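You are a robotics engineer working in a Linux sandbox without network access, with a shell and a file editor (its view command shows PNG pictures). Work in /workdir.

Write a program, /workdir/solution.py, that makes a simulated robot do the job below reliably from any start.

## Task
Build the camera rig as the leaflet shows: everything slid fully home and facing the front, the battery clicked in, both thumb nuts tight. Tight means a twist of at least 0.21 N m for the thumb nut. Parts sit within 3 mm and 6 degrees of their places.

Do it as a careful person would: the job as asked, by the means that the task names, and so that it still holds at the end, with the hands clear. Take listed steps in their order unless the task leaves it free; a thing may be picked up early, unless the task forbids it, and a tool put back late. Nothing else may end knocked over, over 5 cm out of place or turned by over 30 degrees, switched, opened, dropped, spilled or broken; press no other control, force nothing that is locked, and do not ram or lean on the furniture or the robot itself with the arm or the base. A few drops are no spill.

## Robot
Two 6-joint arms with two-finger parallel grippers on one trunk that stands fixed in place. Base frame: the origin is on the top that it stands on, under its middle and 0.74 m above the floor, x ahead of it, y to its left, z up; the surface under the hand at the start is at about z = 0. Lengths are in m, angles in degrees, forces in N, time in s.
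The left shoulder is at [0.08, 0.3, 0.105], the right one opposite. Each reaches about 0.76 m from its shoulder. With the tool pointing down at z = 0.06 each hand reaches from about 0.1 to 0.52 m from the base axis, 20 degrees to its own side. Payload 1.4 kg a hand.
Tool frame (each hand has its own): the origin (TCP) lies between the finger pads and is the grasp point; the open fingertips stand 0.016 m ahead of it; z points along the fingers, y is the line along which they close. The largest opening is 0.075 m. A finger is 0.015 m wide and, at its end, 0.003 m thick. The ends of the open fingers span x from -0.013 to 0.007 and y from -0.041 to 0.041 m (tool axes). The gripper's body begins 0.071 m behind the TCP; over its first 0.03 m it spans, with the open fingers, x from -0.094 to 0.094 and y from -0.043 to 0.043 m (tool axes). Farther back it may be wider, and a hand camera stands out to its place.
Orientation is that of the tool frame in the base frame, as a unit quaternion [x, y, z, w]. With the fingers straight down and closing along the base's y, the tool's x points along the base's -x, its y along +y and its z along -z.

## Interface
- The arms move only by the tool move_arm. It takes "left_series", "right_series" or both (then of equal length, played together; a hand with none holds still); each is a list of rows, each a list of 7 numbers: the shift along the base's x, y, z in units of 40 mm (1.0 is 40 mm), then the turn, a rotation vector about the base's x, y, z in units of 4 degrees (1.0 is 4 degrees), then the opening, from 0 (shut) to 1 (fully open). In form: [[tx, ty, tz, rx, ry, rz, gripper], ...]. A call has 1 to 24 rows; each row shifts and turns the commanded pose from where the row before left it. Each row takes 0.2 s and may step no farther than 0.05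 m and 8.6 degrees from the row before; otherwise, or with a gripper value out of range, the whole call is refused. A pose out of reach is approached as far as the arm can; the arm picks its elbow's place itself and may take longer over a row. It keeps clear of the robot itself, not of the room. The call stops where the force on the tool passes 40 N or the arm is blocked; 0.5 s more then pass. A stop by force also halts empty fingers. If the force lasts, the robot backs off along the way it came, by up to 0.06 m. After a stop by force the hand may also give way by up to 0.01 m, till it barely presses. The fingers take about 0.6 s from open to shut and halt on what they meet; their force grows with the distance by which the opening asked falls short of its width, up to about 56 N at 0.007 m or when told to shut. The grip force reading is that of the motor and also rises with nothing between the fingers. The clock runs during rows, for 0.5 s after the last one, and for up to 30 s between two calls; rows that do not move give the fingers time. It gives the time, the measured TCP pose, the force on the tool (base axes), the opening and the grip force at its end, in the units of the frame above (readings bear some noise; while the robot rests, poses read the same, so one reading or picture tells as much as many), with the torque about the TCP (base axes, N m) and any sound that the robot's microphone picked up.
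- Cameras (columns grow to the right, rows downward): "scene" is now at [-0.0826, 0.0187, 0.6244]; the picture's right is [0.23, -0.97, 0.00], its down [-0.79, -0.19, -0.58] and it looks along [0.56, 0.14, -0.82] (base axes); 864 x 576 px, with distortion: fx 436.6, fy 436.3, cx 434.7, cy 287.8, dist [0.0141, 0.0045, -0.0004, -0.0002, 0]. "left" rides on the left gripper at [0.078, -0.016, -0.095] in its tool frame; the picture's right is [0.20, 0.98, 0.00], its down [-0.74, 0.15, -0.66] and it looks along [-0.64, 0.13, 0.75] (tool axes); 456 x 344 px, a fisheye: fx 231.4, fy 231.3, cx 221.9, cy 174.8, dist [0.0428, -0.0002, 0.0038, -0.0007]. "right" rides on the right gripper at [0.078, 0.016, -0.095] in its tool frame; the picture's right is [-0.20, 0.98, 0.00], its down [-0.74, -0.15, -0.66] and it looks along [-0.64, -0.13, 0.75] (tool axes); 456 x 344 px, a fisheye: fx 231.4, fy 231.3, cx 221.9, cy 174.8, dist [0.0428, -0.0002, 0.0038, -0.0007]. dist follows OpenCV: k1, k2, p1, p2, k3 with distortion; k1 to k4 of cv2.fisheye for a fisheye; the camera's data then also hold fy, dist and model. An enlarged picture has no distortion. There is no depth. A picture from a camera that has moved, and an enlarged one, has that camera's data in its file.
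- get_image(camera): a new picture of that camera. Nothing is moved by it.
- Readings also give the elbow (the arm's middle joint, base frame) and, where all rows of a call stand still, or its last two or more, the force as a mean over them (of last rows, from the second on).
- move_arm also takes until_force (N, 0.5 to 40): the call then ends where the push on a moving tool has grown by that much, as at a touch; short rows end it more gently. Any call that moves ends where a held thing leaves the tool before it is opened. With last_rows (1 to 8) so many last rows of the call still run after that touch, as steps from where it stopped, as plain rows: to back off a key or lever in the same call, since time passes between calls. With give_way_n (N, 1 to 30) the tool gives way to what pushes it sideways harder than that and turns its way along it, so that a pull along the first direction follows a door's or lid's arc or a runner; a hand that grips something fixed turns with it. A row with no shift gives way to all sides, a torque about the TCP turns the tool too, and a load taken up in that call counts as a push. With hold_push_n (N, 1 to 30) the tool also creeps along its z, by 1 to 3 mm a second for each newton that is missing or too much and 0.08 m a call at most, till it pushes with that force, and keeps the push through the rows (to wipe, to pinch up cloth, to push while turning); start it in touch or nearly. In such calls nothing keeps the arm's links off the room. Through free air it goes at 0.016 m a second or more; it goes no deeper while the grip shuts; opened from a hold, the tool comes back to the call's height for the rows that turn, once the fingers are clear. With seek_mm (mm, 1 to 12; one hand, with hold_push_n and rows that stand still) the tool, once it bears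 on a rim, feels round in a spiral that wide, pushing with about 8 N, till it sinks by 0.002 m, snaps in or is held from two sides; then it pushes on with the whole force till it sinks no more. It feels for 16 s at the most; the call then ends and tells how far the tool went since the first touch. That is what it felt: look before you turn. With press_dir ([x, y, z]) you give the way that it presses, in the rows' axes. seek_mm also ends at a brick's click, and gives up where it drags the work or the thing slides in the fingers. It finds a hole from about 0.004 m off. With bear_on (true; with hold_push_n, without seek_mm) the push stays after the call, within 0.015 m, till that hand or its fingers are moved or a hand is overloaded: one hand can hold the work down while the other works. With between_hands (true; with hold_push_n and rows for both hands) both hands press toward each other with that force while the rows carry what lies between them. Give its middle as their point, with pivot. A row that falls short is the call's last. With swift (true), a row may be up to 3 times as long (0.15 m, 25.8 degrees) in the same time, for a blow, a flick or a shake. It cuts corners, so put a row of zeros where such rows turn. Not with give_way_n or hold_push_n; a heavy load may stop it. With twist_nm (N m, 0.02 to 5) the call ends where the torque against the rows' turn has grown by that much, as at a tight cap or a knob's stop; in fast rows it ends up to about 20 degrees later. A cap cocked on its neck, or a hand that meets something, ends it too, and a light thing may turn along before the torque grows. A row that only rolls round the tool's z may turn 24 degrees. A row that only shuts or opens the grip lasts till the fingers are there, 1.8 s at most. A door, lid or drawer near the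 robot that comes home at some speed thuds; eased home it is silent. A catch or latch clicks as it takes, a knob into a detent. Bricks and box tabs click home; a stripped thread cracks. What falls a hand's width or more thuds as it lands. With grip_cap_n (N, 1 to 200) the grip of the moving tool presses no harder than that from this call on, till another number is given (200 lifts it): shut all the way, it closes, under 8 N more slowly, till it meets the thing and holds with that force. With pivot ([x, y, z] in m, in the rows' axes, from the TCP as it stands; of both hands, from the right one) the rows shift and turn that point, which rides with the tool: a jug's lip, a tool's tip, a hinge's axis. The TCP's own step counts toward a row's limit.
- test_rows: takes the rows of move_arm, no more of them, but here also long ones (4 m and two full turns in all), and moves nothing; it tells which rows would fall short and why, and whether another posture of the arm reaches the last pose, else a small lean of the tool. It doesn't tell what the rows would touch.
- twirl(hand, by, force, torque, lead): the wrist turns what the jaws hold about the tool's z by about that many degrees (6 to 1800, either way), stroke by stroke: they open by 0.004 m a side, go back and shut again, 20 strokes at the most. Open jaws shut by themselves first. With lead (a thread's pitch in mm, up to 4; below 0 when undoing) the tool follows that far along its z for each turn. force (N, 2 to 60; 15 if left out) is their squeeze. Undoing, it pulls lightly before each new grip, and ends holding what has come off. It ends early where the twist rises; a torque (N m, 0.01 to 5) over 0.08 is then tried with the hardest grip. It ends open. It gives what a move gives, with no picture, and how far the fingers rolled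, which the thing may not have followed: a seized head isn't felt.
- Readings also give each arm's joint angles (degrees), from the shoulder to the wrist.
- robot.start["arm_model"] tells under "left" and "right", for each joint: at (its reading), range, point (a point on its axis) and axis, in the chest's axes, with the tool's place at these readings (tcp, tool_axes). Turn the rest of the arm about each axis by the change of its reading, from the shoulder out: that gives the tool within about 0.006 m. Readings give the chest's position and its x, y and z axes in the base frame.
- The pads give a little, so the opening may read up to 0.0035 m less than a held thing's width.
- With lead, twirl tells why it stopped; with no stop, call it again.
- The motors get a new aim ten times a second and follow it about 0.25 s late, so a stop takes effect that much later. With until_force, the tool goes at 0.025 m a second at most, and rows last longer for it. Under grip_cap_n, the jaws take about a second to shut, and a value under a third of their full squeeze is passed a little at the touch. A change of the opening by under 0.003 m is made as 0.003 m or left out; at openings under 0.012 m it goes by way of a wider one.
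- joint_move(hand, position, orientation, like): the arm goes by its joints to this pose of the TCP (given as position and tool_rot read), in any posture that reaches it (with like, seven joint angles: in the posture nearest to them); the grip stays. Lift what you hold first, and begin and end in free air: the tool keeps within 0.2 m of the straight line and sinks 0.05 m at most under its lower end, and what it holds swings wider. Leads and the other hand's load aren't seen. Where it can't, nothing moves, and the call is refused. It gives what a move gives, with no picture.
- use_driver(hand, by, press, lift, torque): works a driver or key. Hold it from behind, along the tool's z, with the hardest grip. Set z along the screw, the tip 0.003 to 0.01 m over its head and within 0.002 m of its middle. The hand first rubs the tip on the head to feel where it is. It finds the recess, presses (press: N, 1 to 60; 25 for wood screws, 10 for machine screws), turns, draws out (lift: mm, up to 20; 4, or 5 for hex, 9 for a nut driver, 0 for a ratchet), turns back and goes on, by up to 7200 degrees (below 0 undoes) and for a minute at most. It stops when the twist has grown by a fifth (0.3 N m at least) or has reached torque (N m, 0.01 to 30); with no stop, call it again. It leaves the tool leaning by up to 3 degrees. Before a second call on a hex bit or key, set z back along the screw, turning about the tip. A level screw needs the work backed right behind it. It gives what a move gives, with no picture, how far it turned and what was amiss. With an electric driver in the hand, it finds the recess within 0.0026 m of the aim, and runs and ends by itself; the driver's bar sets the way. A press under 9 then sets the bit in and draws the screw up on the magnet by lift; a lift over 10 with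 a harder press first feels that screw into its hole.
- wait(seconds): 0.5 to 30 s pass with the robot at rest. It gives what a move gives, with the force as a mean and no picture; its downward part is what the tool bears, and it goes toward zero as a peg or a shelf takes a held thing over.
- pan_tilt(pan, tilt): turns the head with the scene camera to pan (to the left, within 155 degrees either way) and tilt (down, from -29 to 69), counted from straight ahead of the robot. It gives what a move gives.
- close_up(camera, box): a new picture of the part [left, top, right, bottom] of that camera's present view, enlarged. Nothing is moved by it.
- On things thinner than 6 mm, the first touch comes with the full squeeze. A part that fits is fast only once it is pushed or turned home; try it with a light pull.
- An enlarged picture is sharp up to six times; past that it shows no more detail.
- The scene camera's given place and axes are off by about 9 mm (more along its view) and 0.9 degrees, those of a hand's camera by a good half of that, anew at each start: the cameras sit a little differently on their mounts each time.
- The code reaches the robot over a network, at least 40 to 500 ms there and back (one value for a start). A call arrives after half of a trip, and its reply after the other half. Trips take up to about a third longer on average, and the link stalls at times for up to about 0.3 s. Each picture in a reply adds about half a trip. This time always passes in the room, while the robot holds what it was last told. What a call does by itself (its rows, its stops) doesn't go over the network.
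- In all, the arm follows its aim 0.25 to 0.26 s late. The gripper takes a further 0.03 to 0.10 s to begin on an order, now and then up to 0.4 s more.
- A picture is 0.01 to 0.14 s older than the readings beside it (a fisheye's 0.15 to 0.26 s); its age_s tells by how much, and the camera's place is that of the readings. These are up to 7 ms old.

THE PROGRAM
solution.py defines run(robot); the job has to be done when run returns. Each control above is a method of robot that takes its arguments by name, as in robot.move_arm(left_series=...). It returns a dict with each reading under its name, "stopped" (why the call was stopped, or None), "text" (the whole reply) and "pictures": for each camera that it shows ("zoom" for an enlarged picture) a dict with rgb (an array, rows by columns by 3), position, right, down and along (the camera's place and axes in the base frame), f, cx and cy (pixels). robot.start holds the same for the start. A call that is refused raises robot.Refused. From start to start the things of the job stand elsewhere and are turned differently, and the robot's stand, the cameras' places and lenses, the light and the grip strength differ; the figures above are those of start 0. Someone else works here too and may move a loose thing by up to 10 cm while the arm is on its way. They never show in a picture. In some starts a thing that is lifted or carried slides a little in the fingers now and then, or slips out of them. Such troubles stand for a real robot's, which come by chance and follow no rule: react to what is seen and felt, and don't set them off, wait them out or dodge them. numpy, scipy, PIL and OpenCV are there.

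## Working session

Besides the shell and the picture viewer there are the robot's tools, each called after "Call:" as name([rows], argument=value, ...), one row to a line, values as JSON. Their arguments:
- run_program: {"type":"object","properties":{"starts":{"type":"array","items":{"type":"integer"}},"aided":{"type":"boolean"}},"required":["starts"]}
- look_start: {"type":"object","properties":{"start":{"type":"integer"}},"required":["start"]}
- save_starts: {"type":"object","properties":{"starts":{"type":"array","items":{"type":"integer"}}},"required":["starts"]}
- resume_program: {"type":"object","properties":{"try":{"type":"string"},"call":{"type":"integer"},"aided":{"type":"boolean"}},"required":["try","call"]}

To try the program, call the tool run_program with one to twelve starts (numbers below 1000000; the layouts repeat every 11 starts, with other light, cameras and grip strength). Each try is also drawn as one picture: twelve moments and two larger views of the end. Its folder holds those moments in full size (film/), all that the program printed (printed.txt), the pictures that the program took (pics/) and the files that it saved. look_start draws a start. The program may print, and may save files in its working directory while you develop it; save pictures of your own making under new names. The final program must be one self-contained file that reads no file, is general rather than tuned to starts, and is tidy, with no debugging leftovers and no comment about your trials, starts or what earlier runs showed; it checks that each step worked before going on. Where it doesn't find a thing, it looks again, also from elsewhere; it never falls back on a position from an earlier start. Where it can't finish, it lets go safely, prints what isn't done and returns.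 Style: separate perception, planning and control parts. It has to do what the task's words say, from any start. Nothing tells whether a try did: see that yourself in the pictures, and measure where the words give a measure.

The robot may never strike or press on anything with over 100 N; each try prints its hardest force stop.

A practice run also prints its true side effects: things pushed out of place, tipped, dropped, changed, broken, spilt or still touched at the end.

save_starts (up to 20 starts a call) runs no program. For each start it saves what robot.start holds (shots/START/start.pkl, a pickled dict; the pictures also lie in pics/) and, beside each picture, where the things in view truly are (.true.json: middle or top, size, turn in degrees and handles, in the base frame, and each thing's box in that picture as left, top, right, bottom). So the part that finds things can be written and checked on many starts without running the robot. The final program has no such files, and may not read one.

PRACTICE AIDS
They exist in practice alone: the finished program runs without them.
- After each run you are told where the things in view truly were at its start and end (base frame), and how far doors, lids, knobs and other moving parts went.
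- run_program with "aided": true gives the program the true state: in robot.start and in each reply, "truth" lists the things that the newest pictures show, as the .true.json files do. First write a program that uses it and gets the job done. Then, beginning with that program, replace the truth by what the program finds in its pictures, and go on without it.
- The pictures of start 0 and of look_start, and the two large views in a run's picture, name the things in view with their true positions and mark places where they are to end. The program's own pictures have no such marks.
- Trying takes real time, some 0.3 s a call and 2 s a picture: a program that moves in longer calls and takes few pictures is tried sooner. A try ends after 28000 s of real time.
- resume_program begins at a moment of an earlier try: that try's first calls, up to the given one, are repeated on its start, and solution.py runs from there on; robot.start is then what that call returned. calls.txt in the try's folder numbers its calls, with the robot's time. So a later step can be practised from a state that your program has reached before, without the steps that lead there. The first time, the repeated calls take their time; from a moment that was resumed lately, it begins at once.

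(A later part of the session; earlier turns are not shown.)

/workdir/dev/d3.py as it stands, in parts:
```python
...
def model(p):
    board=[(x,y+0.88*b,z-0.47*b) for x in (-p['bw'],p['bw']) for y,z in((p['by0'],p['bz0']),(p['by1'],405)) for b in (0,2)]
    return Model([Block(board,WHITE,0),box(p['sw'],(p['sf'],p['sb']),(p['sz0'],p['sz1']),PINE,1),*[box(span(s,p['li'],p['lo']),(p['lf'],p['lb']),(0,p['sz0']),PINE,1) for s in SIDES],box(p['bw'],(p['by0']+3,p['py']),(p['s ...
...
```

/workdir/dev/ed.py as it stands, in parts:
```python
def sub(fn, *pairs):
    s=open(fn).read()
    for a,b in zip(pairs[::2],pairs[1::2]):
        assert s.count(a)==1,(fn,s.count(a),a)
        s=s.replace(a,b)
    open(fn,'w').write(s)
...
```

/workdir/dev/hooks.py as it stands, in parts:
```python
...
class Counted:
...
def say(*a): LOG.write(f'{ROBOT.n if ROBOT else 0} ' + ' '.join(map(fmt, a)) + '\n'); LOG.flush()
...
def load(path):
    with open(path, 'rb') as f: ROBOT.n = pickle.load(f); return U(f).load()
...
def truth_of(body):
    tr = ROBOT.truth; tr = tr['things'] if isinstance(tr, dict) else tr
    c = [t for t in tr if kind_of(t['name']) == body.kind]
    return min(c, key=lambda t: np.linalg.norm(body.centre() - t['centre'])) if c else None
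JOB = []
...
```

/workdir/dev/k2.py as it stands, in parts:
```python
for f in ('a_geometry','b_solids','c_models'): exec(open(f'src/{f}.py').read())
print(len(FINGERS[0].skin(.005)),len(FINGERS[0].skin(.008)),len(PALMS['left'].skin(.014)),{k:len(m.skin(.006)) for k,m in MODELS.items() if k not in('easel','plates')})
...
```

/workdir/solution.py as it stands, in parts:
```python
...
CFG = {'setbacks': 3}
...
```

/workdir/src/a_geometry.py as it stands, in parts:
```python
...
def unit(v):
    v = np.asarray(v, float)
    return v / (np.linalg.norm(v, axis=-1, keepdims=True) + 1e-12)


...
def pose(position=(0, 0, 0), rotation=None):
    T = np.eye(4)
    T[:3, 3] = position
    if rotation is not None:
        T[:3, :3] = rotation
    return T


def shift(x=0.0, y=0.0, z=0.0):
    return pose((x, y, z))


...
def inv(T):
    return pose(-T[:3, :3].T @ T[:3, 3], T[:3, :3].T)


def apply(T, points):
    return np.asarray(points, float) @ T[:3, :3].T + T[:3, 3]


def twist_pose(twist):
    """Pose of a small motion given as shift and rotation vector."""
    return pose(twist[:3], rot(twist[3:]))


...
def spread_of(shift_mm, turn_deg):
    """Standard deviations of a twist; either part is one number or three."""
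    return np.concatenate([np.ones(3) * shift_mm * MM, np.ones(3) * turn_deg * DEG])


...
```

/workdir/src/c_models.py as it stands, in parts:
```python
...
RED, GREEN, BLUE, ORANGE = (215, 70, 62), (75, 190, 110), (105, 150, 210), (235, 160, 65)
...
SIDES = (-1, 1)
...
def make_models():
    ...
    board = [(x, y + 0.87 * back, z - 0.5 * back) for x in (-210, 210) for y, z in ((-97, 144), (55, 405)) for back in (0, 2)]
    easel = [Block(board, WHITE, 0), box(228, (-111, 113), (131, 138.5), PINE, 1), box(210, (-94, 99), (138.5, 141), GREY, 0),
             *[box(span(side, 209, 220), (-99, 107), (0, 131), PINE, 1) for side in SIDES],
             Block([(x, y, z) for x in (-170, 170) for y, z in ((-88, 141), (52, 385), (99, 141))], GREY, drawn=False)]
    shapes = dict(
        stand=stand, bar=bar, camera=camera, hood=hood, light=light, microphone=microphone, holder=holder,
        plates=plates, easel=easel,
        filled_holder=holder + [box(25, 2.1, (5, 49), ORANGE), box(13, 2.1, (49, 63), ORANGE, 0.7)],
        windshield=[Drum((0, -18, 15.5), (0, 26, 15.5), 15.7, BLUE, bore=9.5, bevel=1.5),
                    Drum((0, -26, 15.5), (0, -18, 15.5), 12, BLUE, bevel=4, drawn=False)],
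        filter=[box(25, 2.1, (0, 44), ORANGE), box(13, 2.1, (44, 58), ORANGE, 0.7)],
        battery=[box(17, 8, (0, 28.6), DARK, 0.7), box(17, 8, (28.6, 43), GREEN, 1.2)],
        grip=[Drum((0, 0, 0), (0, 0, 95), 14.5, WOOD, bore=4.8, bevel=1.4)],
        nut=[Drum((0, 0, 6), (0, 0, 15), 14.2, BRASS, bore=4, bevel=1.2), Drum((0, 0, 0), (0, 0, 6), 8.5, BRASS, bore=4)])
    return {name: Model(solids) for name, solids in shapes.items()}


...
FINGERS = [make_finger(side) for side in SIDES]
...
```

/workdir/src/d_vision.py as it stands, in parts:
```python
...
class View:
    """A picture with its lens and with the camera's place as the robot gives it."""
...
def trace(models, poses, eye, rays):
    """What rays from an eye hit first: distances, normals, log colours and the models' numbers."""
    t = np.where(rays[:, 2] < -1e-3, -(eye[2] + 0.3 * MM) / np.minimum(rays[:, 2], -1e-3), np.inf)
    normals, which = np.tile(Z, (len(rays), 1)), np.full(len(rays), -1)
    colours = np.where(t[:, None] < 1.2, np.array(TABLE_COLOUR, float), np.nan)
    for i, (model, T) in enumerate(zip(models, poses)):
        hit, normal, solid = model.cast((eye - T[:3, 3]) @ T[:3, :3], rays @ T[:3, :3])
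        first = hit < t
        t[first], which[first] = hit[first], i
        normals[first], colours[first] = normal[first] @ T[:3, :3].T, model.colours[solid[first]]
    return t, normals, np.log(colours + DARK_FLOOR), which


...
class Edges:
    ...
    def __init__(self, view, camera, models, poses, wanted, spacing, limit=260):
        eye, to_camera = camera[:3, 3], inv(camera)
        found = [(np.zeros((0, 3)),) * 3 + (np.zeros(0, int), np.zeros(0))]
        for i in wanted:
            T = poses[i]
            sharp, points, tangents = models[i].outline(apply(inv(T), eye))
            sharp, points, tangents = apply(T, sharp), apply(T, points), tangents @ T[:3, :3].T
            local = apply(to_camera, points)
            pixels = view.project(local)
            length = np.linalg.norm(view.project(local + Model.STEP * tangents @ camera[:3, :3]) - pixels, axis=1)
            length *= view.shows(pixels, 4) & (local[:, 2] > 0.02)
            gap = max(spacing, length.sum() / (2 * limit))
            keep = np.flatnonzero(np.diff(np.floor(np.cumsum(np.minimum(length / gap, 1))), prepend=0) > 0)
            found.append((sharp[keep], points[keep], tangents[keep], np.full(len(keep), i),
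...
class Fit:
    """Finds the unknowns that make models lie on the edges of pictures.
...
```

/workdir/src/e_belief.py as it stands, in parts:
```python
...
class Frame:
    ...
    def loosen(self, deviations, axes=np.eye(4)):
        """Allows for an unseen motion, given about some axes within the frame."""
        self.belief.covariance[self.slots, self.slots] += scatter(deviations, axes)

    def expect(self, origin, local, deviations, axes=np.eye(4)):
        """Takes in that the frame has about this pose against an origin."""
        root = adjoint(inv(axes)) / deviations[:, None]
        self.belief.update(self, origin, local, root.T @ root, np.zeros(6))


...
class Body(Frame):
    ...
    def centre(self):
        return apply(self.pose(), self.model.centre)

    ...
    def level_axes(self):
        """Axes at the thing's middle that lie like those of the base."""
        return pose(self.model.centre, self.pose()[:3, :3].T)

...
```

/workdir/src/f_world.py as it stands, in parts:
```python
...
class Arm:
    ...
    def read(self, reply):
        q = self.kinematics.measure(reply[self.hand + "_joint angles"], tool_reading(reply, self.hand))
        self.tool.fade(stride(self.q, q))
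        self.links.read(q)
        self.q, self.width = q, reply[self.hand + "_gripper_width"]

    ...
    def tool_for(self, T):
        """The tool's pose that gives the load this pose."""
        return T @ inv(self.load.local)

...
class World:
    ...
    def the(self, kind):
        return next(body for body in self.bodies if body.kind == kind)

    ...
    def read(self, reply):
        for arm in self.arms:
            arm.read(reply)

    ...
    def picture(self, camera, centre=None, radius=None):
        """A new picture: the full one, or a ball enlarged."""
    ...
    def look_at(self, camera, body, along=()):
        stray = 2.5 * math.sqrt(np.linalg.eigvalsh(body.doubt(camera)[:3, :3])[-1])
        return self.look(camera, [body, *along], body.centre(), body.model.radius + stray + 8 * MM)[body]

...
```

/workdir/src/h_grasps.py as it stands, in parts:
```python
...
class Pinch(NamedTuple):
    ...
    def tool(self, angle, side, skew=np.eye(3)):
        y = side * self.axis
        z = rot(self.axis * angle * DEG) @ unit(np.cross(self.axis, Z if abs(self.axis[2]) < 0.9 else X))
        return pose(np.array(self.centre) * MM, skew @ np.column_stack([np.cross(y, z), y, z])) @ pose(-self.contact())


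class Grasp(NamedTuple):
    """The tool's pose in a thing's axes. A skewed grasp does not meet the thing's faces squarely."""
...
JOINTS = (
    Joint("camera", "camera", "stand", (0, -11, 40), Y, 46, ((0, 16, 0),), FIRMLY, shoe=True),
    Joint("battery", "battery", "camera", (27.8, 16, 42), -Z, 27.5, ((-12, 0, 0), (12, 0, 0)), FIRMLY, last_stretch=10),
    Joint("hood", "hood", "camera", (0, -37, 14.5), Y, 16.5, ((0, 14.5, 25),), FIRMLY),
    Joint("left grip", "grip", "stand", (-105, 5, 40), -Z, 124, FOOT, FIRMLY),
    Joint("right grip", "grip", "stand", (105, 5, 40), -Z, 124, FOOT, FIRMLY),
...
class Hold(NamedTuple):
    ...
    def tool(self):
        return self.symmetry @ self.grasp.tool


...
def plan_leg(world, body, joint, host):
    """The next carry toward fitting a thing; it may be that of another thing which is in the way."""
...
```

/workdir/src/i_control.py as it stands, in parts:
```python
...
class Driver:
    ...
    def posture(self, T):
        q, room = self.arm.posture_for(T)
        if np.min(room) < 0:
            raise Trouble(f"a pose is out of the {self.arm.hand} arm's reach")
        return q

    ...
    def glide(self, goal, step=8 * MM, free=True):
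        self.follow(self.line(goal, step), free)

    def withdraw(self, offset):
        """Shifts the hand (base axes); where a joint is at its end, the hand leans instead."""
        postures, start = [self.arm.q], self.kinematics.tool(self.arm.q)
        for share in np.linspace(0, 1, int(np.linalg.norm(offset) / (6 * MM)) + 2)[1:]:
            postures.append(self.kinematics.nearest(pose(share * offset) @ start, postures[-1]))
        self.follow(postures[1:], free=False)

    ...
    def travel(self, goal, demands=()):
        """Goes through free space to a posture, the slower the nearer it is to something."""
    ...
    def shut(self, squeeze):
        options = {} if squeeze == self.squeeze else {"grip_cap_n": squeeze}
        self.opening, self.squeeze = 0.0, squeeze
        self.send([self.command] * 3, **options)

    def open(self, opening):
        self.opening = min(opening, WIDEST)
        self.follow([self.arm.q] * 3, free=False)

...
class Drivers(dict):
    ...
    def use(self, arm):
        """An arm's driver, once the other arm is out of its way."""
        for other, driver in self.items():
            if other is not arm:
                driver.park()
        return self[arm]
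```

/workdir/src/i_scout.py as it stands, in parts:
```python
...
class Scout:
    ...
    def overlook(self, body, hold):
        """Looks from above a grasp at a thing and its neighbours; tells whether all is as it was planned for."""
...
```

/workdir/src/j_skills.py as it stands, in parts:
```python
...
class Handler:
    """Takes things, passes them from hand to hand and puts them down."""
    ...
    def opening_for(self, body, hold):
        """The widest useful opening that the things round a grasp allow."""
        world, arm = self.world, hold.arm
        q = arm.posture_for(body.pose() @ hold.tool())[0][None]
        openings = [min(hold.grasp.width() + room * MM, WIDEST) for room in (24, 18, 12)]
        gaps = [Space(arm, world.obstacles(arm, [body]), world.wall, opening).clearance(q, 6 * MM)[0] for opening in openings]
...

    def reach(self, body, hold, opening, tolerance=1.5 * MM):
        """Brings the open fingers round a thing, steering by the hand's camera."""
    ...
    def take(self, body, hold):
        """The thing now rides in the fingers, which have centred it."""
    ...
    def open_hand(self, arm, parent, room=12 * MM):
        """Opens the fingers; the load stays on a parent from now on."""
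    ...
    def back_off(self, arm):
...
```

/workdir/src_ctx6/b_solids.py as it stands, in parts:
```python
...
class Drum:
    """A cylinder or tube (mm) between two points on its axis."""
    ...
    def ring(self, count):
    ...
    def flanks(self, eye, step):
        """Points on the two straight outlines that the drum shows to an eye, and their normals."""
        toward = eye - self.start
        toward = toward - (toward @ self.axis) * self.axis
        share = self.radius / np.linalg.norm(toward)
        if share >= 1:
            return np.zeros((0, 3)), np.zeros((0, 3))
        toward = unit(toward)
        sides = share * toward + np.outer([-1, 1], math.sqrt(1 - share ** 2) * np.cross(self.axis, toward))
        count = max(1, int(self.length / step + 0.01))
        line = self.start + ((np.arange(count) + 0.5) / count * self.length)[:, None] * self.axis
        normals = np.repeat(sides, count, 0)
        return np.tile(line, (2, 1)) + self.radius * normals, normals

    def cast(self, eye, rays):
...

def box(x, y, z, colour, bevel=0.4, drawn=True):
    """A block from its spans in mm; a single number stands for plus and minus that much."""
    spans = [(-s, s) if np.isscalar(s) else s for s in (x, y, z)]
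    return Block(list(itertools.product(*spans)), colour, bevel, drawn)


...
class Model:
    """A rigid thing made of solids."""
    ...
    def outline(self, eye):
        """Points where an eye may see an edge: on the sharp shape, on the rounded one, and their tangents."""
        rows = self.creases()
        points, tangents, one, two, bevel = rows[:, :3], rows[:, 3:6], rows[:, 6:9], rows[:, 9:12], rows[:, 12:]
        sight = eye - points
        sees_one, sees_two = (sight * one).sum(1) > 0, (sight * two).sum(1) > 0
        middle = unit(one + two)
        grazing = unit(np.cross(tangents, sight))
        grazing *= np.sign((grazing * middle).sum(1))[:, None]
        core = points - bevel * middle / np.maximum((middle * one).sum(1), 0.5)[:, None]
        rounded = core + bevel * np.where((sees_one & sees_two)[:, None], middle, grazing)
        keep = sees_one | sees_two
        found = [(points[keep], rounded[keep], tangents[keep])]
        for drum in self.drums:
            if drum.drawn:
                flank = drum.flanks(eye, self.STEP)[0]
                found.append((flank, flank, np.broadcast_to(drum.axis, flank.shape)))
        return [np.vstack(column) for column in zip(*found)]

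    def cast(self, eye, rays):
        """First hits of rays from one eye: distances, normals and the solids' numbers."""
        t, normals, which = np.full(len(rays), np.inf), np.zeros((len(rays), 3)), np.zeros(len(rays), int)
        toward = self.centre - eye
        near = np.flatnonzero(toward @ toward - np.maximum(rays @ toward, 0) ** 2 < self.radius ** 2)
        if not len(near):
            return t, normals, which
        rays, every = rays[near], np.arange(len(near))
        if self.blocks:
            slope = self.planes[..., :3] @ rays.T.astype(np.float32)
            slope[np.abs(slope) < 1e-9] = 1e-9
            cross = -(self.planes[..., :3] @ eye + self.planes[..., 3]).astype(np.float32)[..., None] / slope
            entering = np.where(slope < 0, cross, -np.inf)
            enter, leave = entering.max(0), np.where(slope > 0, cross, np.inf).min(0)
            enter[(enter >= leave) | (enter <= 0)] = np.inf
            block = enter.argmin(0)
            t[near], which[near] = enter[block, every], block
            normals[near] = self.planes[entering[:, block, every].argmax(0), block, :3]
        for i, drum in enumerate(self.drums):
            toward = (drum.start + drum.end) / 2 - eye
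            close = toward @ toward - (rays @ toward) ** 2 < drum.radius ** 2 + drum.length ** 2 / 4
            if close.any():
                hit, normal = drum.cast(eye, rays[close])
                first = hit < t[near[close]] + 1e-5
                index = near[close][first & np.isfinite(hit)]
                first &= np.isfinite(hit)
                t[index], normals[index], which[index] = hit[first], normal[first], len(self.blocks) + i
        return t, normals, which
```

```bash
cd /workdir && cat dev/ed.py dev/build.py && grep SAVED runs/046_start10[457]/log.txt | grep filter && python3 - <<'E'
exec(open('dev/ed.py').read())
sub('b_solids',
'''        """Points on the two straight outlines that the drum shows to an eye, and their normals."""''',
'''        """Points on the outlines that the round side shows to an eye, and their tangents."""''',
'''        normals = np.repeat(sides, count, 0)
        return np.tile(line, (2, 1)) + self.radius * normals, normals
''',
'''        return np.tile(line, (2, 1)) + self.radius * np.repeat(sides, count, 0), np.tile(self.axis, (2 * count, 1))
''',
'''def box(x, y, z, colour''',
'''class Ball(Drum):
    """The ellipsoid that fills a drum."""

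    def __init__(self, start, end, radius, colour):
        super().__init__(start, end, radius, colour)
        self.middle = (self.start + self.end) / 2
        self.shape = np.array([self.radius * self.u, self.radius * self.v, self.length / 2 * self.axis])
        self.to_sphere = np.linalg.inv(self.shape)

    def edges(self, step):
        return ()

    def flanks(self, eye, step):
        eye = (eye - self.middle) @ self.to_sphere
        normals, tangents = Drum(0 * eye, eye, 1, None).ring(int(2 * math.pi * self.radius / step))
        points = eye / (eye @ eye) + math.sqrt(max(0.0, 1 - 1 / (eye @ eye))) * normals
        return self.middle + points @ self.shape, unit(tangents @ self.shape)

    def cast(self, eye, rays):
        eye, rays = (eye - self.middle) @ self.to_sphere, rays @ self.to_sphere
        a, b = (rays * rays).sum(1), rays @ eye
        square = b * b - a * (eye @ eye - 1)
        t = (-b - np.sqrt(np.maximum(square, 0))) / a
        return np.where((square > 0) & (t > 0), t, np.inf), unit((eye + t[:, None] * rays) @ self.to_sphere.T)


def box(x, y, z, colour''',
'''                flank = drum.flanks(eye, self.STEP)[0]
                found.append((flank, flank, np.broadcast_to(drum.axis, flank.shape)))''',
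'''                flank, along = drum.flanks(eye, self.STEP)
                found.append((flank, flank, along))''',
'''            close = toward @ toward - (rays @ toward) ** 2''','''            close = toward @ toward - (rays @ toward) ** 2''')
sub('c_models',
'''        windshield=[Drum((0, -18, 15.5), (0, 26, 15.5), 15.7, BLUE, bore=9.5, bevel=1.5),
                    Drum((0, -26, 15.5), (0, -18, 15.5), 12, BLUE, bevel=4, drawn=False)],''',
'''        windshield=[Drum((0, -14, 15.5), (0, 24.2, 15.5), 15.5, BLUE, bore=9.4, bevel=0),
                    Drum((0, 0, 15.5), (0, 26, 15.5), 13.8, BLUE, bore=10.4, bevel=0),
                    Ball((0, -26, 15.5), (0, -2, 15.5), 15.5, BLUE), Drum((0, -26.05, 15.5), (0, -25, 15.5), 1, (10, 15, 25), bevel=0)],''')
sub('d_vision',
'''        hit, normal, solid = model.cast((eye - T[:3, 3]) @ T[:3, :3], rays @ T[:3, :3])
        first = hit < t
        t[first], which[first] = hit[first], i
        normals[first], colours[first] = normal[first] @ T[:3, :3].T, model.colours[solid[first]]''',
'''        back = np.linalg.inv(T)
        ways = rays @ back[:3, :3].T
        stretch = np.linalg.norm(ways, axis=1)
        hit, normal, solid = model.cast(apply(back, eye), ways / stretch[:, None])
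        first = hit / stretch < t
        t[first], which[first] = hit[first] / stretch[first], i
        normals[first], colours[first] = unit(normal[first] @ back[:3, :3]), model.colours[solid[first]]''',
'models[i].outline(apply(inv(T), eye))','models[i].outline(apply(np.linalg.inv(T), eye))')
E
grep -n "def unit" -A4 src/a_geometry.py; grep -n "windshield" src/*.py | cut -c1-170
```

```text
def sub(fn, *pairs):
    s=open(fn).read()
    for a,b in zip(pairs[::2],pairs[1::2]):
        assert s.count(a)==1,(fn,s.count(a),a)
        s=s.replace(a,b)
    open(fn,'w').write(s)
def cut(fn,a,b,new):
    s=open(fn).read(); i=s.index(a); j=s.index(b,i) if b else len(s)
    open(fn,'w').write(s[:i]+new+s[j:])
import sys,glob,json
main=sys.argv[1]; cfg=dict(a.split('=',1) for a in sys.argv[2:])
for k,v in cfg.items():
    try: cfg[k]=eval(v)
    except Exception: pass
s=''.join(open(f).read() for f in sorted(glob.glob('src/*.py')))
s+='\nCFG = '+repr(cfg)+'\nLAYOUTS = '+repr(json.load(open('dev/layouts.json')))+'\n'+open('dev/hooks.py').read()+open(main).read()
compile(s,'solution.py','exec'); open('solution.py','w').write(s)
runs/046_start104/log.txt:832 SAVED filter
runs/046_start105/log.txt:835 SAVED filter
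runs/046_start107/log.txt:906 SAVED filter
22:def unit(v):
23-    v = np.asarray(v, float)
24-    return v / (np.linalg.norm(v, axis=-1, keepdims=True) + 1e-12)
25-
26-
src/c_models.py:82:        windshield=[Drum((0, -18, 15.5), (0, 26, 15.5), 15.7, BLUE, bore=9.5, bevel=1.5),
src/f_world.py:10:             "light", "microphone", "windshield")
src/h_grasps.py:120:    Handling("windshield", 0.005, 3, [Pinch((0, -10, 15.5), X, 31.4, over=7)], spins(Y, (0, 0, 15.5), 24)))}
src/h_grasps.py:167:    Joint("windshield", "windshield", "microphone", (0, -28, 18.5), Y, 40, ((0, 26, 15.5),), LIGHTLY))Traceback (most recent call last):
  File "<stdin>", line 2, in <module>
  File "<string>", line 2, in sub
FileNotFoundError: [Errno 2] No such file or directory: 'b_solids'
```

```bash
cd /workdir && cp -r src src_ctx8 && cat > dev/ed.py <<'E'
def _fn(fn): return fn if '/' in fn else f'src/{fn}.py'
def sub(fn, *pairs):
    fn=_fn(fn); s=open(fn).read()
    for a,b in zip(pairs[::2],pairs[1::2]):
        assert s.count(a)==1,(fn,s.count(a),a)
        s=s.replace(a,b)
    open(fn,'w').write(s)
def cut(fn,a,b,new):
    fn=_fn(fn); s=open(fn).read(); i=s.index(a); j=s.index(b,i) if b else len(s)
    open(fn,'w').write(s[:i]+new+s[j:])
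E
python3 - <<'E'
exec(open('dev/ed.py').read())
sub('b_solids',
'''        """Points on the two straight outlines that the drum shows to an eye, and their normals."""''',
'''        """Points on the outlines that the round side shows to an eye, and their tangents."""''',
'''        normals = np.repeat(sides, count, 0)
        return np.tile(line, (2, 1)) + self.radius * normals, normals
''',
'''        return np.tile(line, (2, 1)) + self.radius * np.repeat(sides, count, 0), np.tile(self.axis, (2 * count, 1))
''',
'''def box(x, y, z, colour''',
'''class Ball(Drum):
    """The ellipsoid that fills a drum."""

    def __init__(self, start, end, radius, colour):
        super().__init__(start, end, radius, colour)
        self.middle = (self.start + self.end) / 2
        self.shape = np.array([self.radius * self.u, self.radius * self.v, self.length / 2 * self.axis])
        self.to_sphere = np.linalg.inv(self.shape)

    def edges(self, step):
        return ()

    def flanks(self, eye, step):
        eye = (eye - self.middle) @ self.to_sphere
        normals, tangents = Drum(0 * eye, eye, 1, None).ring(int(2 * math.pi * self.radius / step))
        points = eye / (eye @ eye) + math.sqrt(max(0.0, 1 - 1 / (eye @ eye))) * normals
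        return self.middle + points @ self.shape, unit(tangents @ self.shape)

    def cast(self, eye, rays):
        eye, rays = (eye - self.middle) @ self.to_sphere, rays @ self.to_sphere
        a, b = (rays * rays).sum(1), rays @ eye
        square = b * b - a * (eye @ eye - 1)
        t = (-b - np.sqrt(np.maximum(square, 0))) / a
        return np.where((square > 0) & (t > 0), t, np.inf), unit((eye + t[:, None] * rays) @ self.to_sphere.T)


def box(x, y, z, colour''',
'''                flank = drum.flanks(eye, self.STEP)[0]
                found.append((flank, flank, np.broadcast_to(drum.axis, flank.shape)))''',
'''                flank, along = drum.flanks(eye, self.STEP)
                found.append((flank, flank, along))''')
sub('c_models',
'''        windshield=[Drum((0, -18, 15.5), (0, 26, 15.5), 15.7, BLUE, bore=9.5, bevel=1.5),
                    Drum((0, -26, 15.5), (0, -18, 15.5), 12, BLUE, bevel=4, drawn=False)],''',
'''        windshield=[Drum((0, -14, 15.5), (0, 24.2, 15.5), 15.5, BLUE, bore=9.4, bevel=0),
                    Drum((0, 0, 15.5), (0, 26, 15.5), 13.8, BLUE, bore=10.4, bevel=0), Ball((0, -26, 15.5), (0, -2, 15.5), 15.5, BLUE),
                    Drum((0, -26.05, 15.5), (0, -25, 15.5), 1, (10, 15, 25), bevel=0)],''')
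sub('d_vision',
'''        hit, normal, solid = model.cast((eye - T[:3, 3]) @ T[:3, :3], rays @ T[:3, :3])
        first = hit < t
        t[first], which[first] = hit[first], i
        normals[first], colours[first] = normal[first] @ T[:3, :3].T, model.colours[solid[first]]''',
'''        back = np.linalg.inv(T)
        ways = rays @ back[:3, :3].T
        stretch = np.linalg.norm(ways, axis=1)
        hit, normal, solid = model.cast(apply(back, eye), ways / stretch[:, None])
        first = hit / stretch < t
        t[first], which[first] = hit[first] / stretch[first], i
        normals[first], colours[first] = unit(normal[first] @ back[:3, :3]), model.colours[solid[first]]''',
'models[i].outline(apply(inv(T), eye))','models[i].outline(apply(np.linalg.inv(T), eye))')
E
cat > dev/m11.py <<'E'
def run(robot):
    global ROBOT
    ROBOT = Counted(robot)
    job = load('/workdir/runs/' + CFG['state']); JOB.append(job)
    w, h = job.world, job.handler
    body = w.the('windshield')
    leg = plan_leg(w, body, JOINTS[-1], w.the('microphone'))
    hold = leg.pick; arm = hold.arm
    job.scout.overlook(body, hold)
    d = job.drivers.use(arm)
    h.reach(body, hold, h.opening_for(body, hold))
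    def shots(tag):
        for cam in (arm.camera, w.scene):
            v = w.picture(cam, body.centre(), 0.04)
            with open(f'shot_{tag}_{cam.name}.pkl', 'wb') as f:
                pickle.dump(dict(rgb=v.rgb, f=v.f, c=v.centre, cam=cam.pose(), body=body.pose(), tool=arm.tool.pose(), width=arm.width), f)
    shots('free')
    Grasp.fills = lambda s, o: True
    d.shut(3); h.take(body, hold); d.withdraw(0.03 * Z)
    for f in (3, 6, 10, 16, 30):
        d.shut(f); say('squeeze', f, arm.width, ROBOT.last[arm.hand + '_grasp_force']); d.shut(f); say('squeeze', f, arm.width, ROBOT.last[arm.hand + '_grasp_force']); shots(f)
E
python3 dev/build.py dev/m11.py state=046_start105/state_filter.pkl
```

```text
(no output)
```

Call:
resume_program(try="046_start105", call=835, aided=true)

```text
start 105: the program crashed; ended at 1844 s after 17 calls; force stops 0; side effects: none; picture: runs/047_start105/film.png
truly, at the start (base frame, m): rig stand middle [0.407, 0.159, 0.082], turned -135.0 degrees; compact camera middle [0.553, 0.317, 0.035], turned -166.0 degrees; lens hood middle [0.528, 0.456, 0.025], turned 108.0 degrees; wooden grip middle [0.693, 0.392, 0.048], turned 50.0 degrees; wooden grip middle [0.16, -0.058, 0.048], turned 81.0 degrees; top bar middle [0.268, 0.426, 0.009], turned -127.0 degrees; camera light middle [0.09, -0.102, 0.03], turned -56.0 degrees; colour filter middle [0.243, 0.019, 0.034], turned -123.0 degrees; shotgun microphone middle [0.264, -0.097, 0.024], turned -170.0 degrees; foam windshield middle [0.105, 0.153, 0.015], turned -17.0 degrees; camera battery middle [0.422, 0.411, 0.008], turned 123.0 degrees; thumb nut middle [0.343, 0.273, 0.008], turned -114.0 degrees; thumb nut middle [0.245, 0.145, 0.008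], turned -112.0 degrees; filter holder middle [0.243, 0.019, 0.011], turned -123.0 degrees; rig leaflet middle [0.575, -0.01, 0.273], turned -135.0 degrees
truly, at the end (base frame, m): rig stand middle [0.406, 0.16, 0.082], turned -135.0 degrees; compact camera middle [0.398, 0.169, 0.075], turned -135.0 degrees; lens hood middle [0.372, 0.194, 0.079], turned -135.0 degrees; wooden grip middle [0.484, 0.231, 0.087], turned -23.0 degrees; wooden grip middle [0.335, 0.083, 0.087], turned 93.0 degrees; top bar middle [0.401, 0.165, 0.144], turned -135.0 degrees; camera light middle [0.44, 0.19, 0.177], turned -134.0 degrees; colour filter middle [0.435, 0.195, 0.195], turned -134.0 degrees; shotgun microphone middle [0.373, 0.129, 0.171], turned -135.0 degrees; foam windshield middle [0.078, 0.157, 0.015], turned 165.0 degrees; camera battery middle [0.39, 0.137, 0.104], turned 45.0 degrees; thumb nut middle [0.484, 0.231, 0.154], turned -94.0 degrees; thumb nut middle [0.335, 0.082, 0.154], turned 128.0 degrees; filter holder middle [0.244, 0.018, 0.011], turned -123.0 degrees
Traceback (most recent call last):
  File "solution.py", line 3556, in run
    d.shut(f); say('squeeze', f, arm.width, ROBOT.last[arm.hand + '_grasp_force']); d.shut(f); say('squeeze', f, arm.width, ROBOT.last[arm.hand + '_grasp_force']); shots(f)
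    ~~~~~~^^^
  File "solution.py", line 2685, in shut
    self.send([self.command] * 3, **options)
    ~~~~~~~~~^^^^^^^^^^^^^^^^^^^^^^^^^^^^^^^
  File "solution.py", line 3430, in _sd
    try: _send(s, commands, **o)
         ~~~~~^^^^^^^^^^^^^^^^^^
  File "solution.py", line 2521, in send
    raise Trouble(f"the {hand} arm was stopped: {reply['stopped'] or 'out of reach'}")
<run_path>.Trouble: the left arm was stopped: stopped in row 3 (left hand): the held thing left the tool; the commanded pose is now the measured one
```

```bash
cd /workdir && cut -c1-150 runs/047_start105/log.txt; ls runs/047_start105; python3 - <<'E'
import pickle,glob,cv2,numpy as np
fs=sorted(glob.glob('runs/047_start105/shot_*left.pkl'))
ims=[]
for f in fs:
    d=pickle.load(open(f,'rb')); im=cv2.resize(d['rgb'][:,:,::-1],(400,400)); cv2.putText(im,f[-14:-9]+' %.1f'%(d['width']*1e3),(2,14),0,.5,(0,155,0),1); ims.append(im)
cv2.imwrite('out/a.png',np.hstack(ims))
E
```

```text
835   plan_leg windshield l(0, -10, 15.5)5deg cost 4.0 put [ 0.12 -0.  ]
838      see l windshield 1.18 354mm [-0.5 1.9 0.3 0.0 0.1 -0.4] 
838      see l holder 1.14 513mm [0.4 -0.7 0.8 -0.2 0.1 0.2] 
838   overlook True
840      see l windshield 1.07 343mm [-0.5 0.8 3.9 -0.1 0.1 -0.1] 
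842      see l windshield 1.11 358mm [0.2 0.7 1.0 -0.1 0.0 0.0] 
843   reach [0.2 -0.0 0.3 0.1 0.3 0.3]
848 squeeze 3 0.0269 2.5
849 squeeze 3 0.0269 3
852 TROUBLE the left arm was stopped: stopped in row 3 (left hand): the held thing left the tool; the commanded pose is now the measured one
852    SEND from [-85.0, -10.0, 128.0, 63.0, 1.0, 26.0] to [-85.0, -10.0, 128.0, 63.0, 1.0, 26.0] 3 at [-85.0, -10.0, 129.0, 62.0, 1.0, 26.0] [-0.2 -1
calls.txt
film
film.png
follow.pkl
log.txt
ov0838.jpg
ov0840.jpg
ov0842.jpg
pics
printed.txt
shot_3_left.pkl
shot_3_scene.pkl
shot_free_left.pkl
shot_free_scene.pkl
solution.py
```

View /workdir/out/a.png

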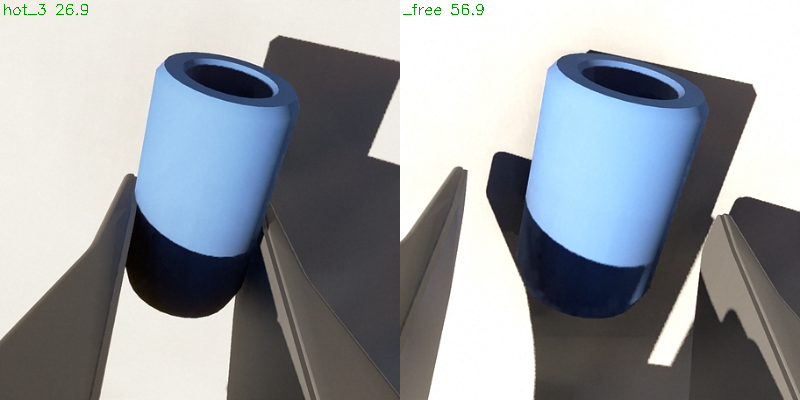

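```bash
cd /workdir && sed -i 's/Pinch((0, -10, 15.5), X, 31.4, over=7)/Pinch((0, 2, 15.5), X, 31, over=11)/' src/h_grasps.py && python3 dev/build.py dev/m11.py state=046_start105/state_filter.pkl
```

```text
(no output)
```

Call:
resume_program(try="046_start105", call=835, aided=true)

```text
start 105: the program ran to its end; ended at 1859 s after 32 calls; force stops 0; side effects: vr muff is still touched; picture: runs/048_start105/film.png
truly, at the start (base frame, m): rig stand middle [0.407, 0.159, 0.082], turned -135.0 degrees; compact camera middle [0.553, 0.317, 0.035], turned -166.0 degrees; lens hood middle [0.528, 0.456, 0.025], turned 108.0 degrees; wooden grip middle [0.693, 0.392, 0.048], turned 50.0 degrees; wooden grip middle [0.16, -0.058, 0.048], turned 81.0 degrees; top bar middle [0.268, 0.426, 0.009], turned -127.0 degrees; camera light middle [0.09, -0.102, 0.03], turned -56.0 degrees; colour filter middle [0.243, 0.019, 0.034], turned -123.0 degrees; shotgun microphone middle [0.264, -0.097, 0.024], turned -170.0 degrees; foam windshield middle [0.105, 0.153, 0.015], turned -17.0 degrees; camera battery middle [0.422, 0.411, 0.008], turned 123.0 degrees; thumb nut middle [0.343, 0.273, 0.008], turned -114.0 degrees; thumb nut middle [0.245, 0.145, 0.008], turned -112.0 degrees; filter holder middle [0.243, 0.019, 0.011], turned -123.0 degrees; rig leaflet middle [0.575, -0.01, 0.273], turned -135.0 degrees
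truly, at the end (base frame, m): rig stand middle [0.406, 0.16, 0.082], turned -135.0 degrees; compact camera middle [0.398, 0.169, 0.075], turned -135.0 degrees; lens hood middle [0.372, 0.194, 0.079], turned -135.0 degrees; wooden grip middle [0.484, 0.231, 0.087], turned -23.0 degrees; wooden grip middle [0.335, 0.083, 0.087], turned 93.0 degrees; top bar middle [0.401, 0.165, 0.144], turned -135.0 degrees; camera light middle [0.44, 0.19, 0.177], turned -134.0 degrees; colour filter middle [0.435, 0.195, 0.195], turned -134.0 degrees; shotgun microphone middle [0.373, 0.129, 0.171], turned -135.0 degrees; foam windshield middle [0.103, 0.151, 0.036], turned -17.0 degrees; camera battery middle [0.39, 0.137, 0.104], turned 45.0 degrees; thumb nut middle [0.484, 0.231, 0.154], turned -94.0 degrees; thumb nut middle [0.335, 0.082, 0.154], turned 128.0 degrees; filter holder middle [0.244, 0.018, 0.011], turned -123.0 degrees
```

```bash
cd /workdir && cut -c1-150 runs/048_start105/log.txt; python3 - <<'E'
import pickle,glob,cv2,numpy as np
rows=[]
for cam in ('left','scene'):
  fs=sorted(glob.glob(f'runs/048_start105/shot_*{cam}.pkl'))
  ims=[]
  for f in fs:
    d=pickle.load(open(f,'rb')); im=d['rgb'][:,:,::-1]; h,w=im.shape[:2]; im=cv2.resize(im[:,(w-h)//2:(w+h)//2],(260,260)); cv2.putText(im,f.split('_')[-2]+' %.1f'%(d['width']*1e3),(2,14),0,.5,(0,155,0),1); ims.append(im)
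  rows.append(np.hstack(ims))
cv2.imwrite('out/a.png',np.vstack(rows))
E
```

```text
835   plan_leg windshield l(0, 2, 15.5)10deg cost 5.7 put [ 0.15 -0.07]
838      see l windshield 1.17 306mm [-0.7 2.4 0.4 0.2 0.1 -0.3] 
838      see l holder 1.02 402mm [0.4 -0.6 0.9 -0.1 0.1 0.1] 
838   overlook True
840      see l windshield 1.07 344mm [-0.7 1.2 3.7 -0.0 0.1 -0.3] 
842      see l windshield 1.10 357mm [0.1 0.9 1.1 -0.1 0.0 0.0] 
843   reach [0.7 -0.8 0.8 0.2 0.3 0.2]
848 squeeze 3 0.0269 2.5
849 squeeze 3 0.0269 2.8
852 squeeze 6 0.023 8
853 squeeze 6 0.023 7.5
856 squeeze 10 0.023 8.2
857 squeeze 10 0.023 7.7
860 squeeze 16 0.0215 13.3
861 squeeze 16 0.0215 12.8
864 squeeze 30 0.0191 27.2
865 squeeze 30 0.0191 26.9
```

View /workdir/out/a.png

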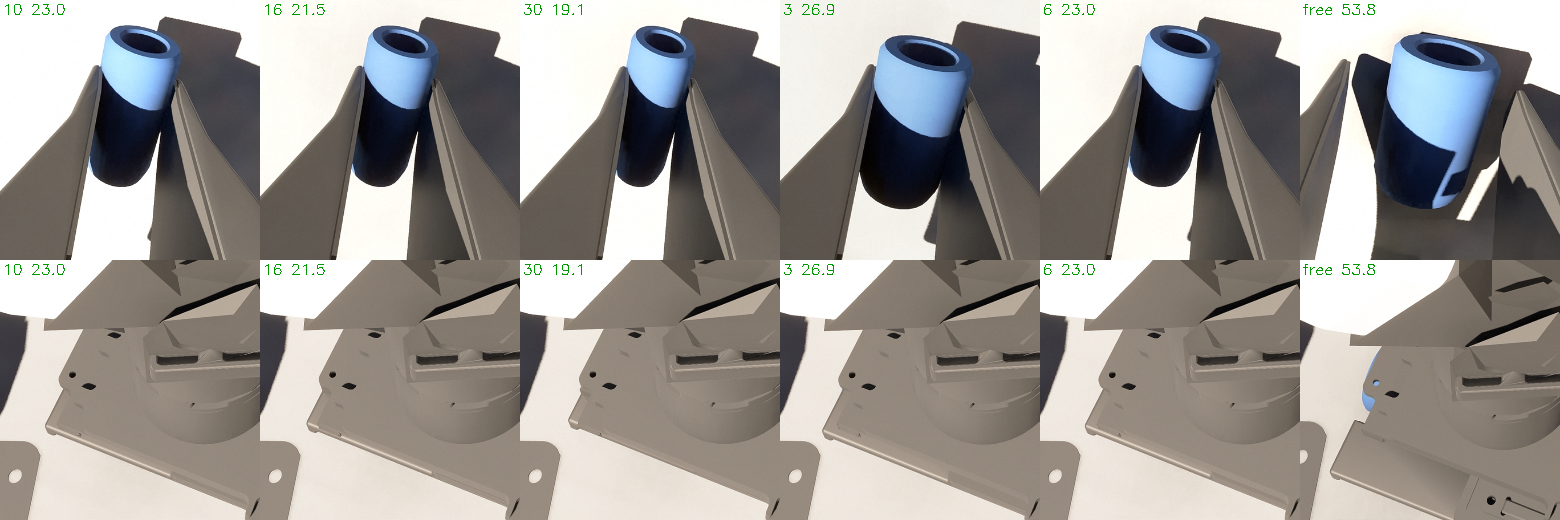

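```bash
cd /workdir && cat dev/c1.py | head -20; cat > dev/t5.py <<'E'
import glob,pickle,sys
exec(''.join(open(f).read() for f in sorted(glob.glob('src/*.py'))))
np.set_printoptions(precision=2,suppress=True,linewidth=200)
def model(R=15.5,a=12,ch=1.8,ro=13.8,bo=10.4,bi=9.4):
    return Model([Drum((0,-26+a,15.5),(0,26-ch,15.5),R,BLUE,bore=bi,bevel=0),Drum((0,0,15.5),(0,26,15.5),ro,BLUE,bore=bo,bevel=0),Ball((0,-26,15.5),(0,-26+2*a,15.5),R,BLUE),Drum((0,-26.05,15.5),(0,-25,15.5),1,(10,15,25),bevel=0)])
def fit(f,m,draw=None):
    d=pickle.load(open(f,'rb'))
    v=View(dict(rgb=d['rgb'],right=X,down=Y,along=Z,position=[0,0,0],f=d['f'],cx=d['c'][0],cy=d['c'][1]),'x')
    w=d['width']; held=w<.04
    A=pose(apply(d['body'],m.centre),d['tool'][:3,:3]); L=inv(A)@d['body']
    s0=w/.031 if held else 1
    fingers=[(fi,d['tool']@shift(y=s*w/2)) for s,fi in zip(SIDES,FINGERS)]
    best=None
    for dz in ((0,.008) if held else (0,)):
        x=np.zeros(6); out=[]
        for s in (np.arange(-.06,.1,.02)+s0 if held else [1]):
          for b in ((1,1.03,1.06,1.1,1.15) if held else [1]):
            def place(x): return [d['cam']],[A@shift(z=dz)@twist_pose(x)@np.diag([1,s,1,1])@L@pose(m.centre)@np.diag([1,1,1,1])@pose(-m.centre) if b==1 else A@shift(z=dz)@twist_pose(x)@np.diag([b,s,b,1])@L]+[T for _,T in fingers]
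            F=Fit([v],[m]+[fi for fi,_ in fingers],[0],place,np.diag(spread_of([2,1,3],[2,3,2])**2)).run(searches=2)
            out.append((F.score,s,b,F))
        o=max(out,key=lambda o:o[0])
        if best is None or o[0]>best[0]: best=o+(dz,)
    sc,s,b,F,dz=best
    print(f[-14:],f'w {w*1e3:.1f} s0 {s0:.2f} score {sc:.2f} s {s:.2f} b {b:.2f} dz {dz}',F.x/spread_of(1,1))
    return best
if __name__=='__main__':
    m=model()
    for t in ('free',3,6,16,30): fit(f'runs/048_start105/shot_{t}_left.pkl',m)
    for t in ('free',3): fit(f'runs/047_start105/shot_{t}_left.pkl',m)
E
time python3 dev/t5.py
```

```text
import sys; sys.path.insert(0,'/workdir/dev')
exec(open('dev/env.py').read())
import pickle, json
CFG={}; LAYOUTS=json.load(open('dev/layouts.json'))
os.chdir('/tmp'); exec(open('/workdir/dev/hooks.py').read()); os.chdir('/workdir')
class Dummy: start=None; Refused=Exception
ROBOT=Counted(Dummy())
CFG['draw']=0
def pic_of(d): return dict(d['pic'],rgb=cv2.imdecode(d['pic']['jpg'],1))
def offline(run):
    S,D=pickle.load(open(f'runs/{run}/data.pkl','rb')); r=Dummy(); r.start=S; return Counted(r),D
def set_arms(w,d):
    for a,q,p in zip(w.arms,d['q'],d['play']):
        a.tool.fade(stride(a.q,q)); a.links.read(q); a.links.play=p; a.q=q
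RUNS=[f'033_start{n}' for n in [110,*range(100,110),9]]
_free_left.pkl w 53.8 s0 1.00 score 1.07 s 1.00 b 1.00 dz 0 [ 1.24 -0.19 -1.35 -0.04 -0.15  0.21]
hot_3_left.pkl w 26.9 s0 0.87 score 0.96 s 0.95 b 1.00 dz 0.008 [-3.39  0.83 -0.83 -0.09  1.24  0.4 ]
hot_6_left.pkl w 23.0 s0 0.74 score 0.95 s 0.80 b 1.06 dz 0.008 [-5.18  0.16  6.57 -0.74  1.11  0.3 ]
ot_16_left.pkl w 21.5 s0 0.69 score 0.98 s 0.75 b 1.06 dz 0.008 [-5.74  0.3   7.63 -0.33  1.15  0.47]
ot_30_left.pkl w 19.1 s0 0.62 score 0.96 s 0.70 b 1.06 dz 0.008 [-6.19  0.37  8.34 -0.78  1.02  0.52]
_free_left.pkl w 56.9 s0 1.00 score 1.10 s 1.00 b 1.00 dz 0 [ 0.86 -0.05 -1.07 -0.03 -0.1   0.36]
hot_3_left.pkl w 26.9 s0 0.87 score 1.05 s 0.93 b 1.03 dz 0.008 [-1.7   0.5  -3.4  -0.12  0.42 -0.01]
real	0m22.589s
user	0m42.433s
sys	0m0.110s
```

```bash
cd /workdir && cat > dev/m11.py <<'E'
def run(robot):
    global ROBOT
    ROBOT = Counted(robot)
    job = load('/workdir/runs/' + CFG['state']); JOB.append(job)
    w, h = job.world, job.handler
    body = w.the('windshield')
    Grasp.fills = lambda s, o: True
    Handler.check_load = lambda s, a: None
    def shots(tag):
        for cam in (arm.camera, w.scene):
            v = w.picture(cam, body.centre(), 0.04)
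            with open(f'shot_{tag}_{cam.name}.pkl', 'wb') as f:
                pickle.dump(dict(rgb=v.rgb, f=v.f, c=v.centre, cam=cam.pose(), body=body.pose(), tool=arm.tool.pose(), width=arm.width), f)
        say('truth', truth_of(body), body.centre() * 1e3)
    for k, f in enumerate(CFG['forces']):
        leg = plan_leg(w, body, JOINTS[-1], w.the('microphone'))
        hold = leg.pick; arm = hold.arm
        job.scout.overlook(body, hold)
        d = job.drivers.use(arm)
        h.reach(body, hold, h.opening_for(body, hold))
        shots(f'{k}free')
        d.shut(f); say('squeeze', f, arm.width, ROBOT.last[arm.hand + '_grasp_force'])
        h.take(body, hold); shots(f'{k}table'); d.withdraw(0.03 * Z)
        say('squeeze', f, arm.width, ROBOT.last[arm.hand + '_grasp_force'])
        goal = leg.goal if leg.goal is not None else shift(z=-.03) @ body.pose()
        d.travel(d.posture(arm.tool_for(shift(z=.03) @ goal)))
        say('squeeze', f, arm.width, ROBOT.last[arm.hand + '_grasp_force'])
        shots(f'{k}air')
        d.glide(arm.tool_for(goal), free=False); h.open_hand(arm, None); h.back_off(arm)
        body.loosen(spread_of(3, 3), body.level_axes()); body.expect(None, goal, spread_of([50, 50, 0.2], [0.2, 0.2, 50]), body.level_axes())
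        w.look_at(arm.camera, body)
E
python3 dev/build.py dev/m11.py state=046_start105/state_filter.pkl forces=[8,20,5]
```

```text
(no output)
```

Call:
resume_program(try="046_start105", call=835, aided=true)

```text
start 105: the program ran to its end; ended at 1939 s after 67 calls; force stops 0; side effects: none; picture: runs/049_start105/film.png
truly, at the start (base frame, m): rig stand middle [0.407, 0.159, 0.082], turned -135.0 degrees; compact camera middle [0.553, 0.317, 0.035], turned -166.0 degrees; lens hood middle [0.528, 0.456, 0.025], turned 108.0 degrees; wooden grip middle [0.693, 0.392, 0.048], turned 50.0 degrees; wooden grip middle [0.16, -0.058, 0.048], turned 81.0 degrees; top bar middle [0.268, 0.426, 0.009], turned -127.0 degrees; camera light middle [0.09, -0.102, 0.03], turned -56.0 degrees; colour filter middle [0.243, 0.019, 0.034], turned -123.0 degrees; shotgun microphone middle [0.264, -0.097, 0.024], turned -170.0 degrees; foam windshield middle [0.105, 0.153, 0.015], turned -17.0 degrees; camera battery middle [0.422, 0.411, 0.008], turned 123.0 degrees; thumb nut middle [0.343, 0.273, 0.008], turned -114.0 degrees; thumb nut middle [0.245, 0.145, 0.008], turned -112.0 degrees; filter holder middle [0.243, 0.019, 0.011], turned -123.0 degrees; rig leaflet middle [0.575, -0.01, 0.273], turned -135.0 degrees
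truly, at the end (base frame, m): rig stand middle [0.406, 0.16, 0.082], turned -135.0 degrees; compact camera middle [0.398, 0.169, 0.075], turned -135.0 degrees; lens hood middle [0.372, 0.194, 0.079], turned -135.0 degrees; wooden grip middle [0.484, 0.231, 0.087], turned -23.0 degrees; wooden grip middle [0.335, 0.083, 0.087], turned 93.0 degrees; top bar middle [0.401, 0.165, 0.144], turned -135.0 degrees; camera light middle [0.44, 0.19, 0.177], turned -134.0 degrees; colour filter middle [0.435, 0.195, 0.195], turned -134.0 degrees; shotgun microphone middle [0.373, 0.129, 0.171], turned -135.0 degrees; foam windshield middle [0.148, -0.072, 0.015], turned 89.0 degrees; camera battery middle [0.39, 0.137, 0.104], turned 45.0 degrees; thumb nut middle [0.484, 0.231, 0.154], turned -94.0 degrees; thumb nut middle [0.335, 0.082, 0.154], turned 128.0 degrees; filter holder middle [0.244, 0.018, 0.011], turned -123.0 degrees
```

```bash
cd /workdir && grep -E "squeeze|truth|plan|TROU" runs/049_start105/log.txt | sed -E "s/'name.*'centre'//; s/'size[^]]*\]//; s/'box[^]]*\]//" | cut -c1-150; python3 - <<'E'
import pickle,glob,cv2,numpy as np
rows=[]
for cam in ('left','scene'):
  fs=sorted(glob.glob(f'runs/049_start105/shot_*{cam}.pkl'))
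  ims=[]
  for f in fs:
    d=pickle.load(open(f,'rb')); im=d['rgb'][:,:,::-1]; h,w=im.shape[:2]; im=cv2.resize(im[:,(w-h)//2:(w+h)//2],(170,170)); cv2.putText(im,f.split('_')[-2]+' %.1f'%(d['width']*1e3),(2,14),0,.5,(0,155,0),1); ims.append(im)
  rows.append(np.hstack(ims))
cv2.imwrite('out/a.png',np.vstack(rows))
E
```

```text
835   plan_leg windshield l(0, 2, 15.5)10deg cost 5.7 put [ 0.15 -0.07]
845 truth {: [0.105, 0.153, 0.015], , 'yaw': -17.0, 'tilt': 0, 'foot_top_z': [0.0, 0.031]} [105.03 153.44  15.88]
846 squeeze 8 0.023 8.9
848 truth {: [0.105, 0.153, 0.015], , 'yaw': -17.0, 'tilt': 0, 'foot_top_z': [0.0, 0.031]} [105.05 153.43  15.88]
849 squeeze 8 0.023 8.9
851 squeeze 8 0.023 8.5
853 truth {: [0.152, -0.075, 0.045], , 'yaw': 90.0, 'tilt': 0, 'foot_top_z': [0.029, 0.06]} [151.43 -75.99  47.98]
857   plan_leg windshield r(0, 2, 15.5)15deg cost 2.5 seat
870 truth {: [0.151, -0.073, 0.015], , 'yaw': 90.0, 'tilt': 0, 'foot_top_z': [0.0, 0.031]} [149.34 -72.56  15.83]
871 squeeze 20 0.0207 16.6
873 truth {: [0.151, -0.072, 0.016], , 'yaw': 90.0, 'tilt': 0, 'foot_top_z': [0.001, 0.032]} [149.34 -72.62  15.83]
874 squeeze 20 0.0207 17.8
875 squeeze 20 0.0207 17.2
877 truth {: [0.15, -0.072, 0.045], , 'yaw': 90.0, 'tilt': 1, 'foot_top_z': [0.029, 0.06]} [148.24 -72.82  45.23]
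881   plan_leg windshield r(0, 2, 15.5)15deg cost 2.7 seat
891 truth {: [0.15, -0.072, 0.015], , 'yaw': 89.0, 'tilt': 0, 'foot_top_z': [0.0, 0.031]} [147.96 -71.97  15.06]
892 squeeze 5 0.0254 4.4
894 truth {: [0.149, -0.071, 0.015], , 'yaw': 89.0, 'tilt': 0, 'foot_top_z': [0.0, 0.031]} [147.96 -72.09  15.06]
895 squeeze 5 0.0254 4.1
896 squeeze 5 0.0254 4.1
898 truth {: [0.149, -0.072, 0.043], , 'yaw': 89.0, 'tilt': 1, 'foot_top_z': [0.027, 0.058]} [147.6  -72.18  43.26]Traceback (most recent call last):
  File "<stdin>", line 9, in <module>
    return _nx.concatenate(arrs, 0, dtype=dtype, casting=casting)
           ~~~~~~~~~~~~~~~^^^^^^^^^^^^^^^^^^^^^^^^^^^^^^^^^^^^^^^
ValueError: all the input array dimensions except for the concatenation axis must match exactly, but along dimension 1, the array at index 0 has size 510 and the array at index 1 has size 1530
```

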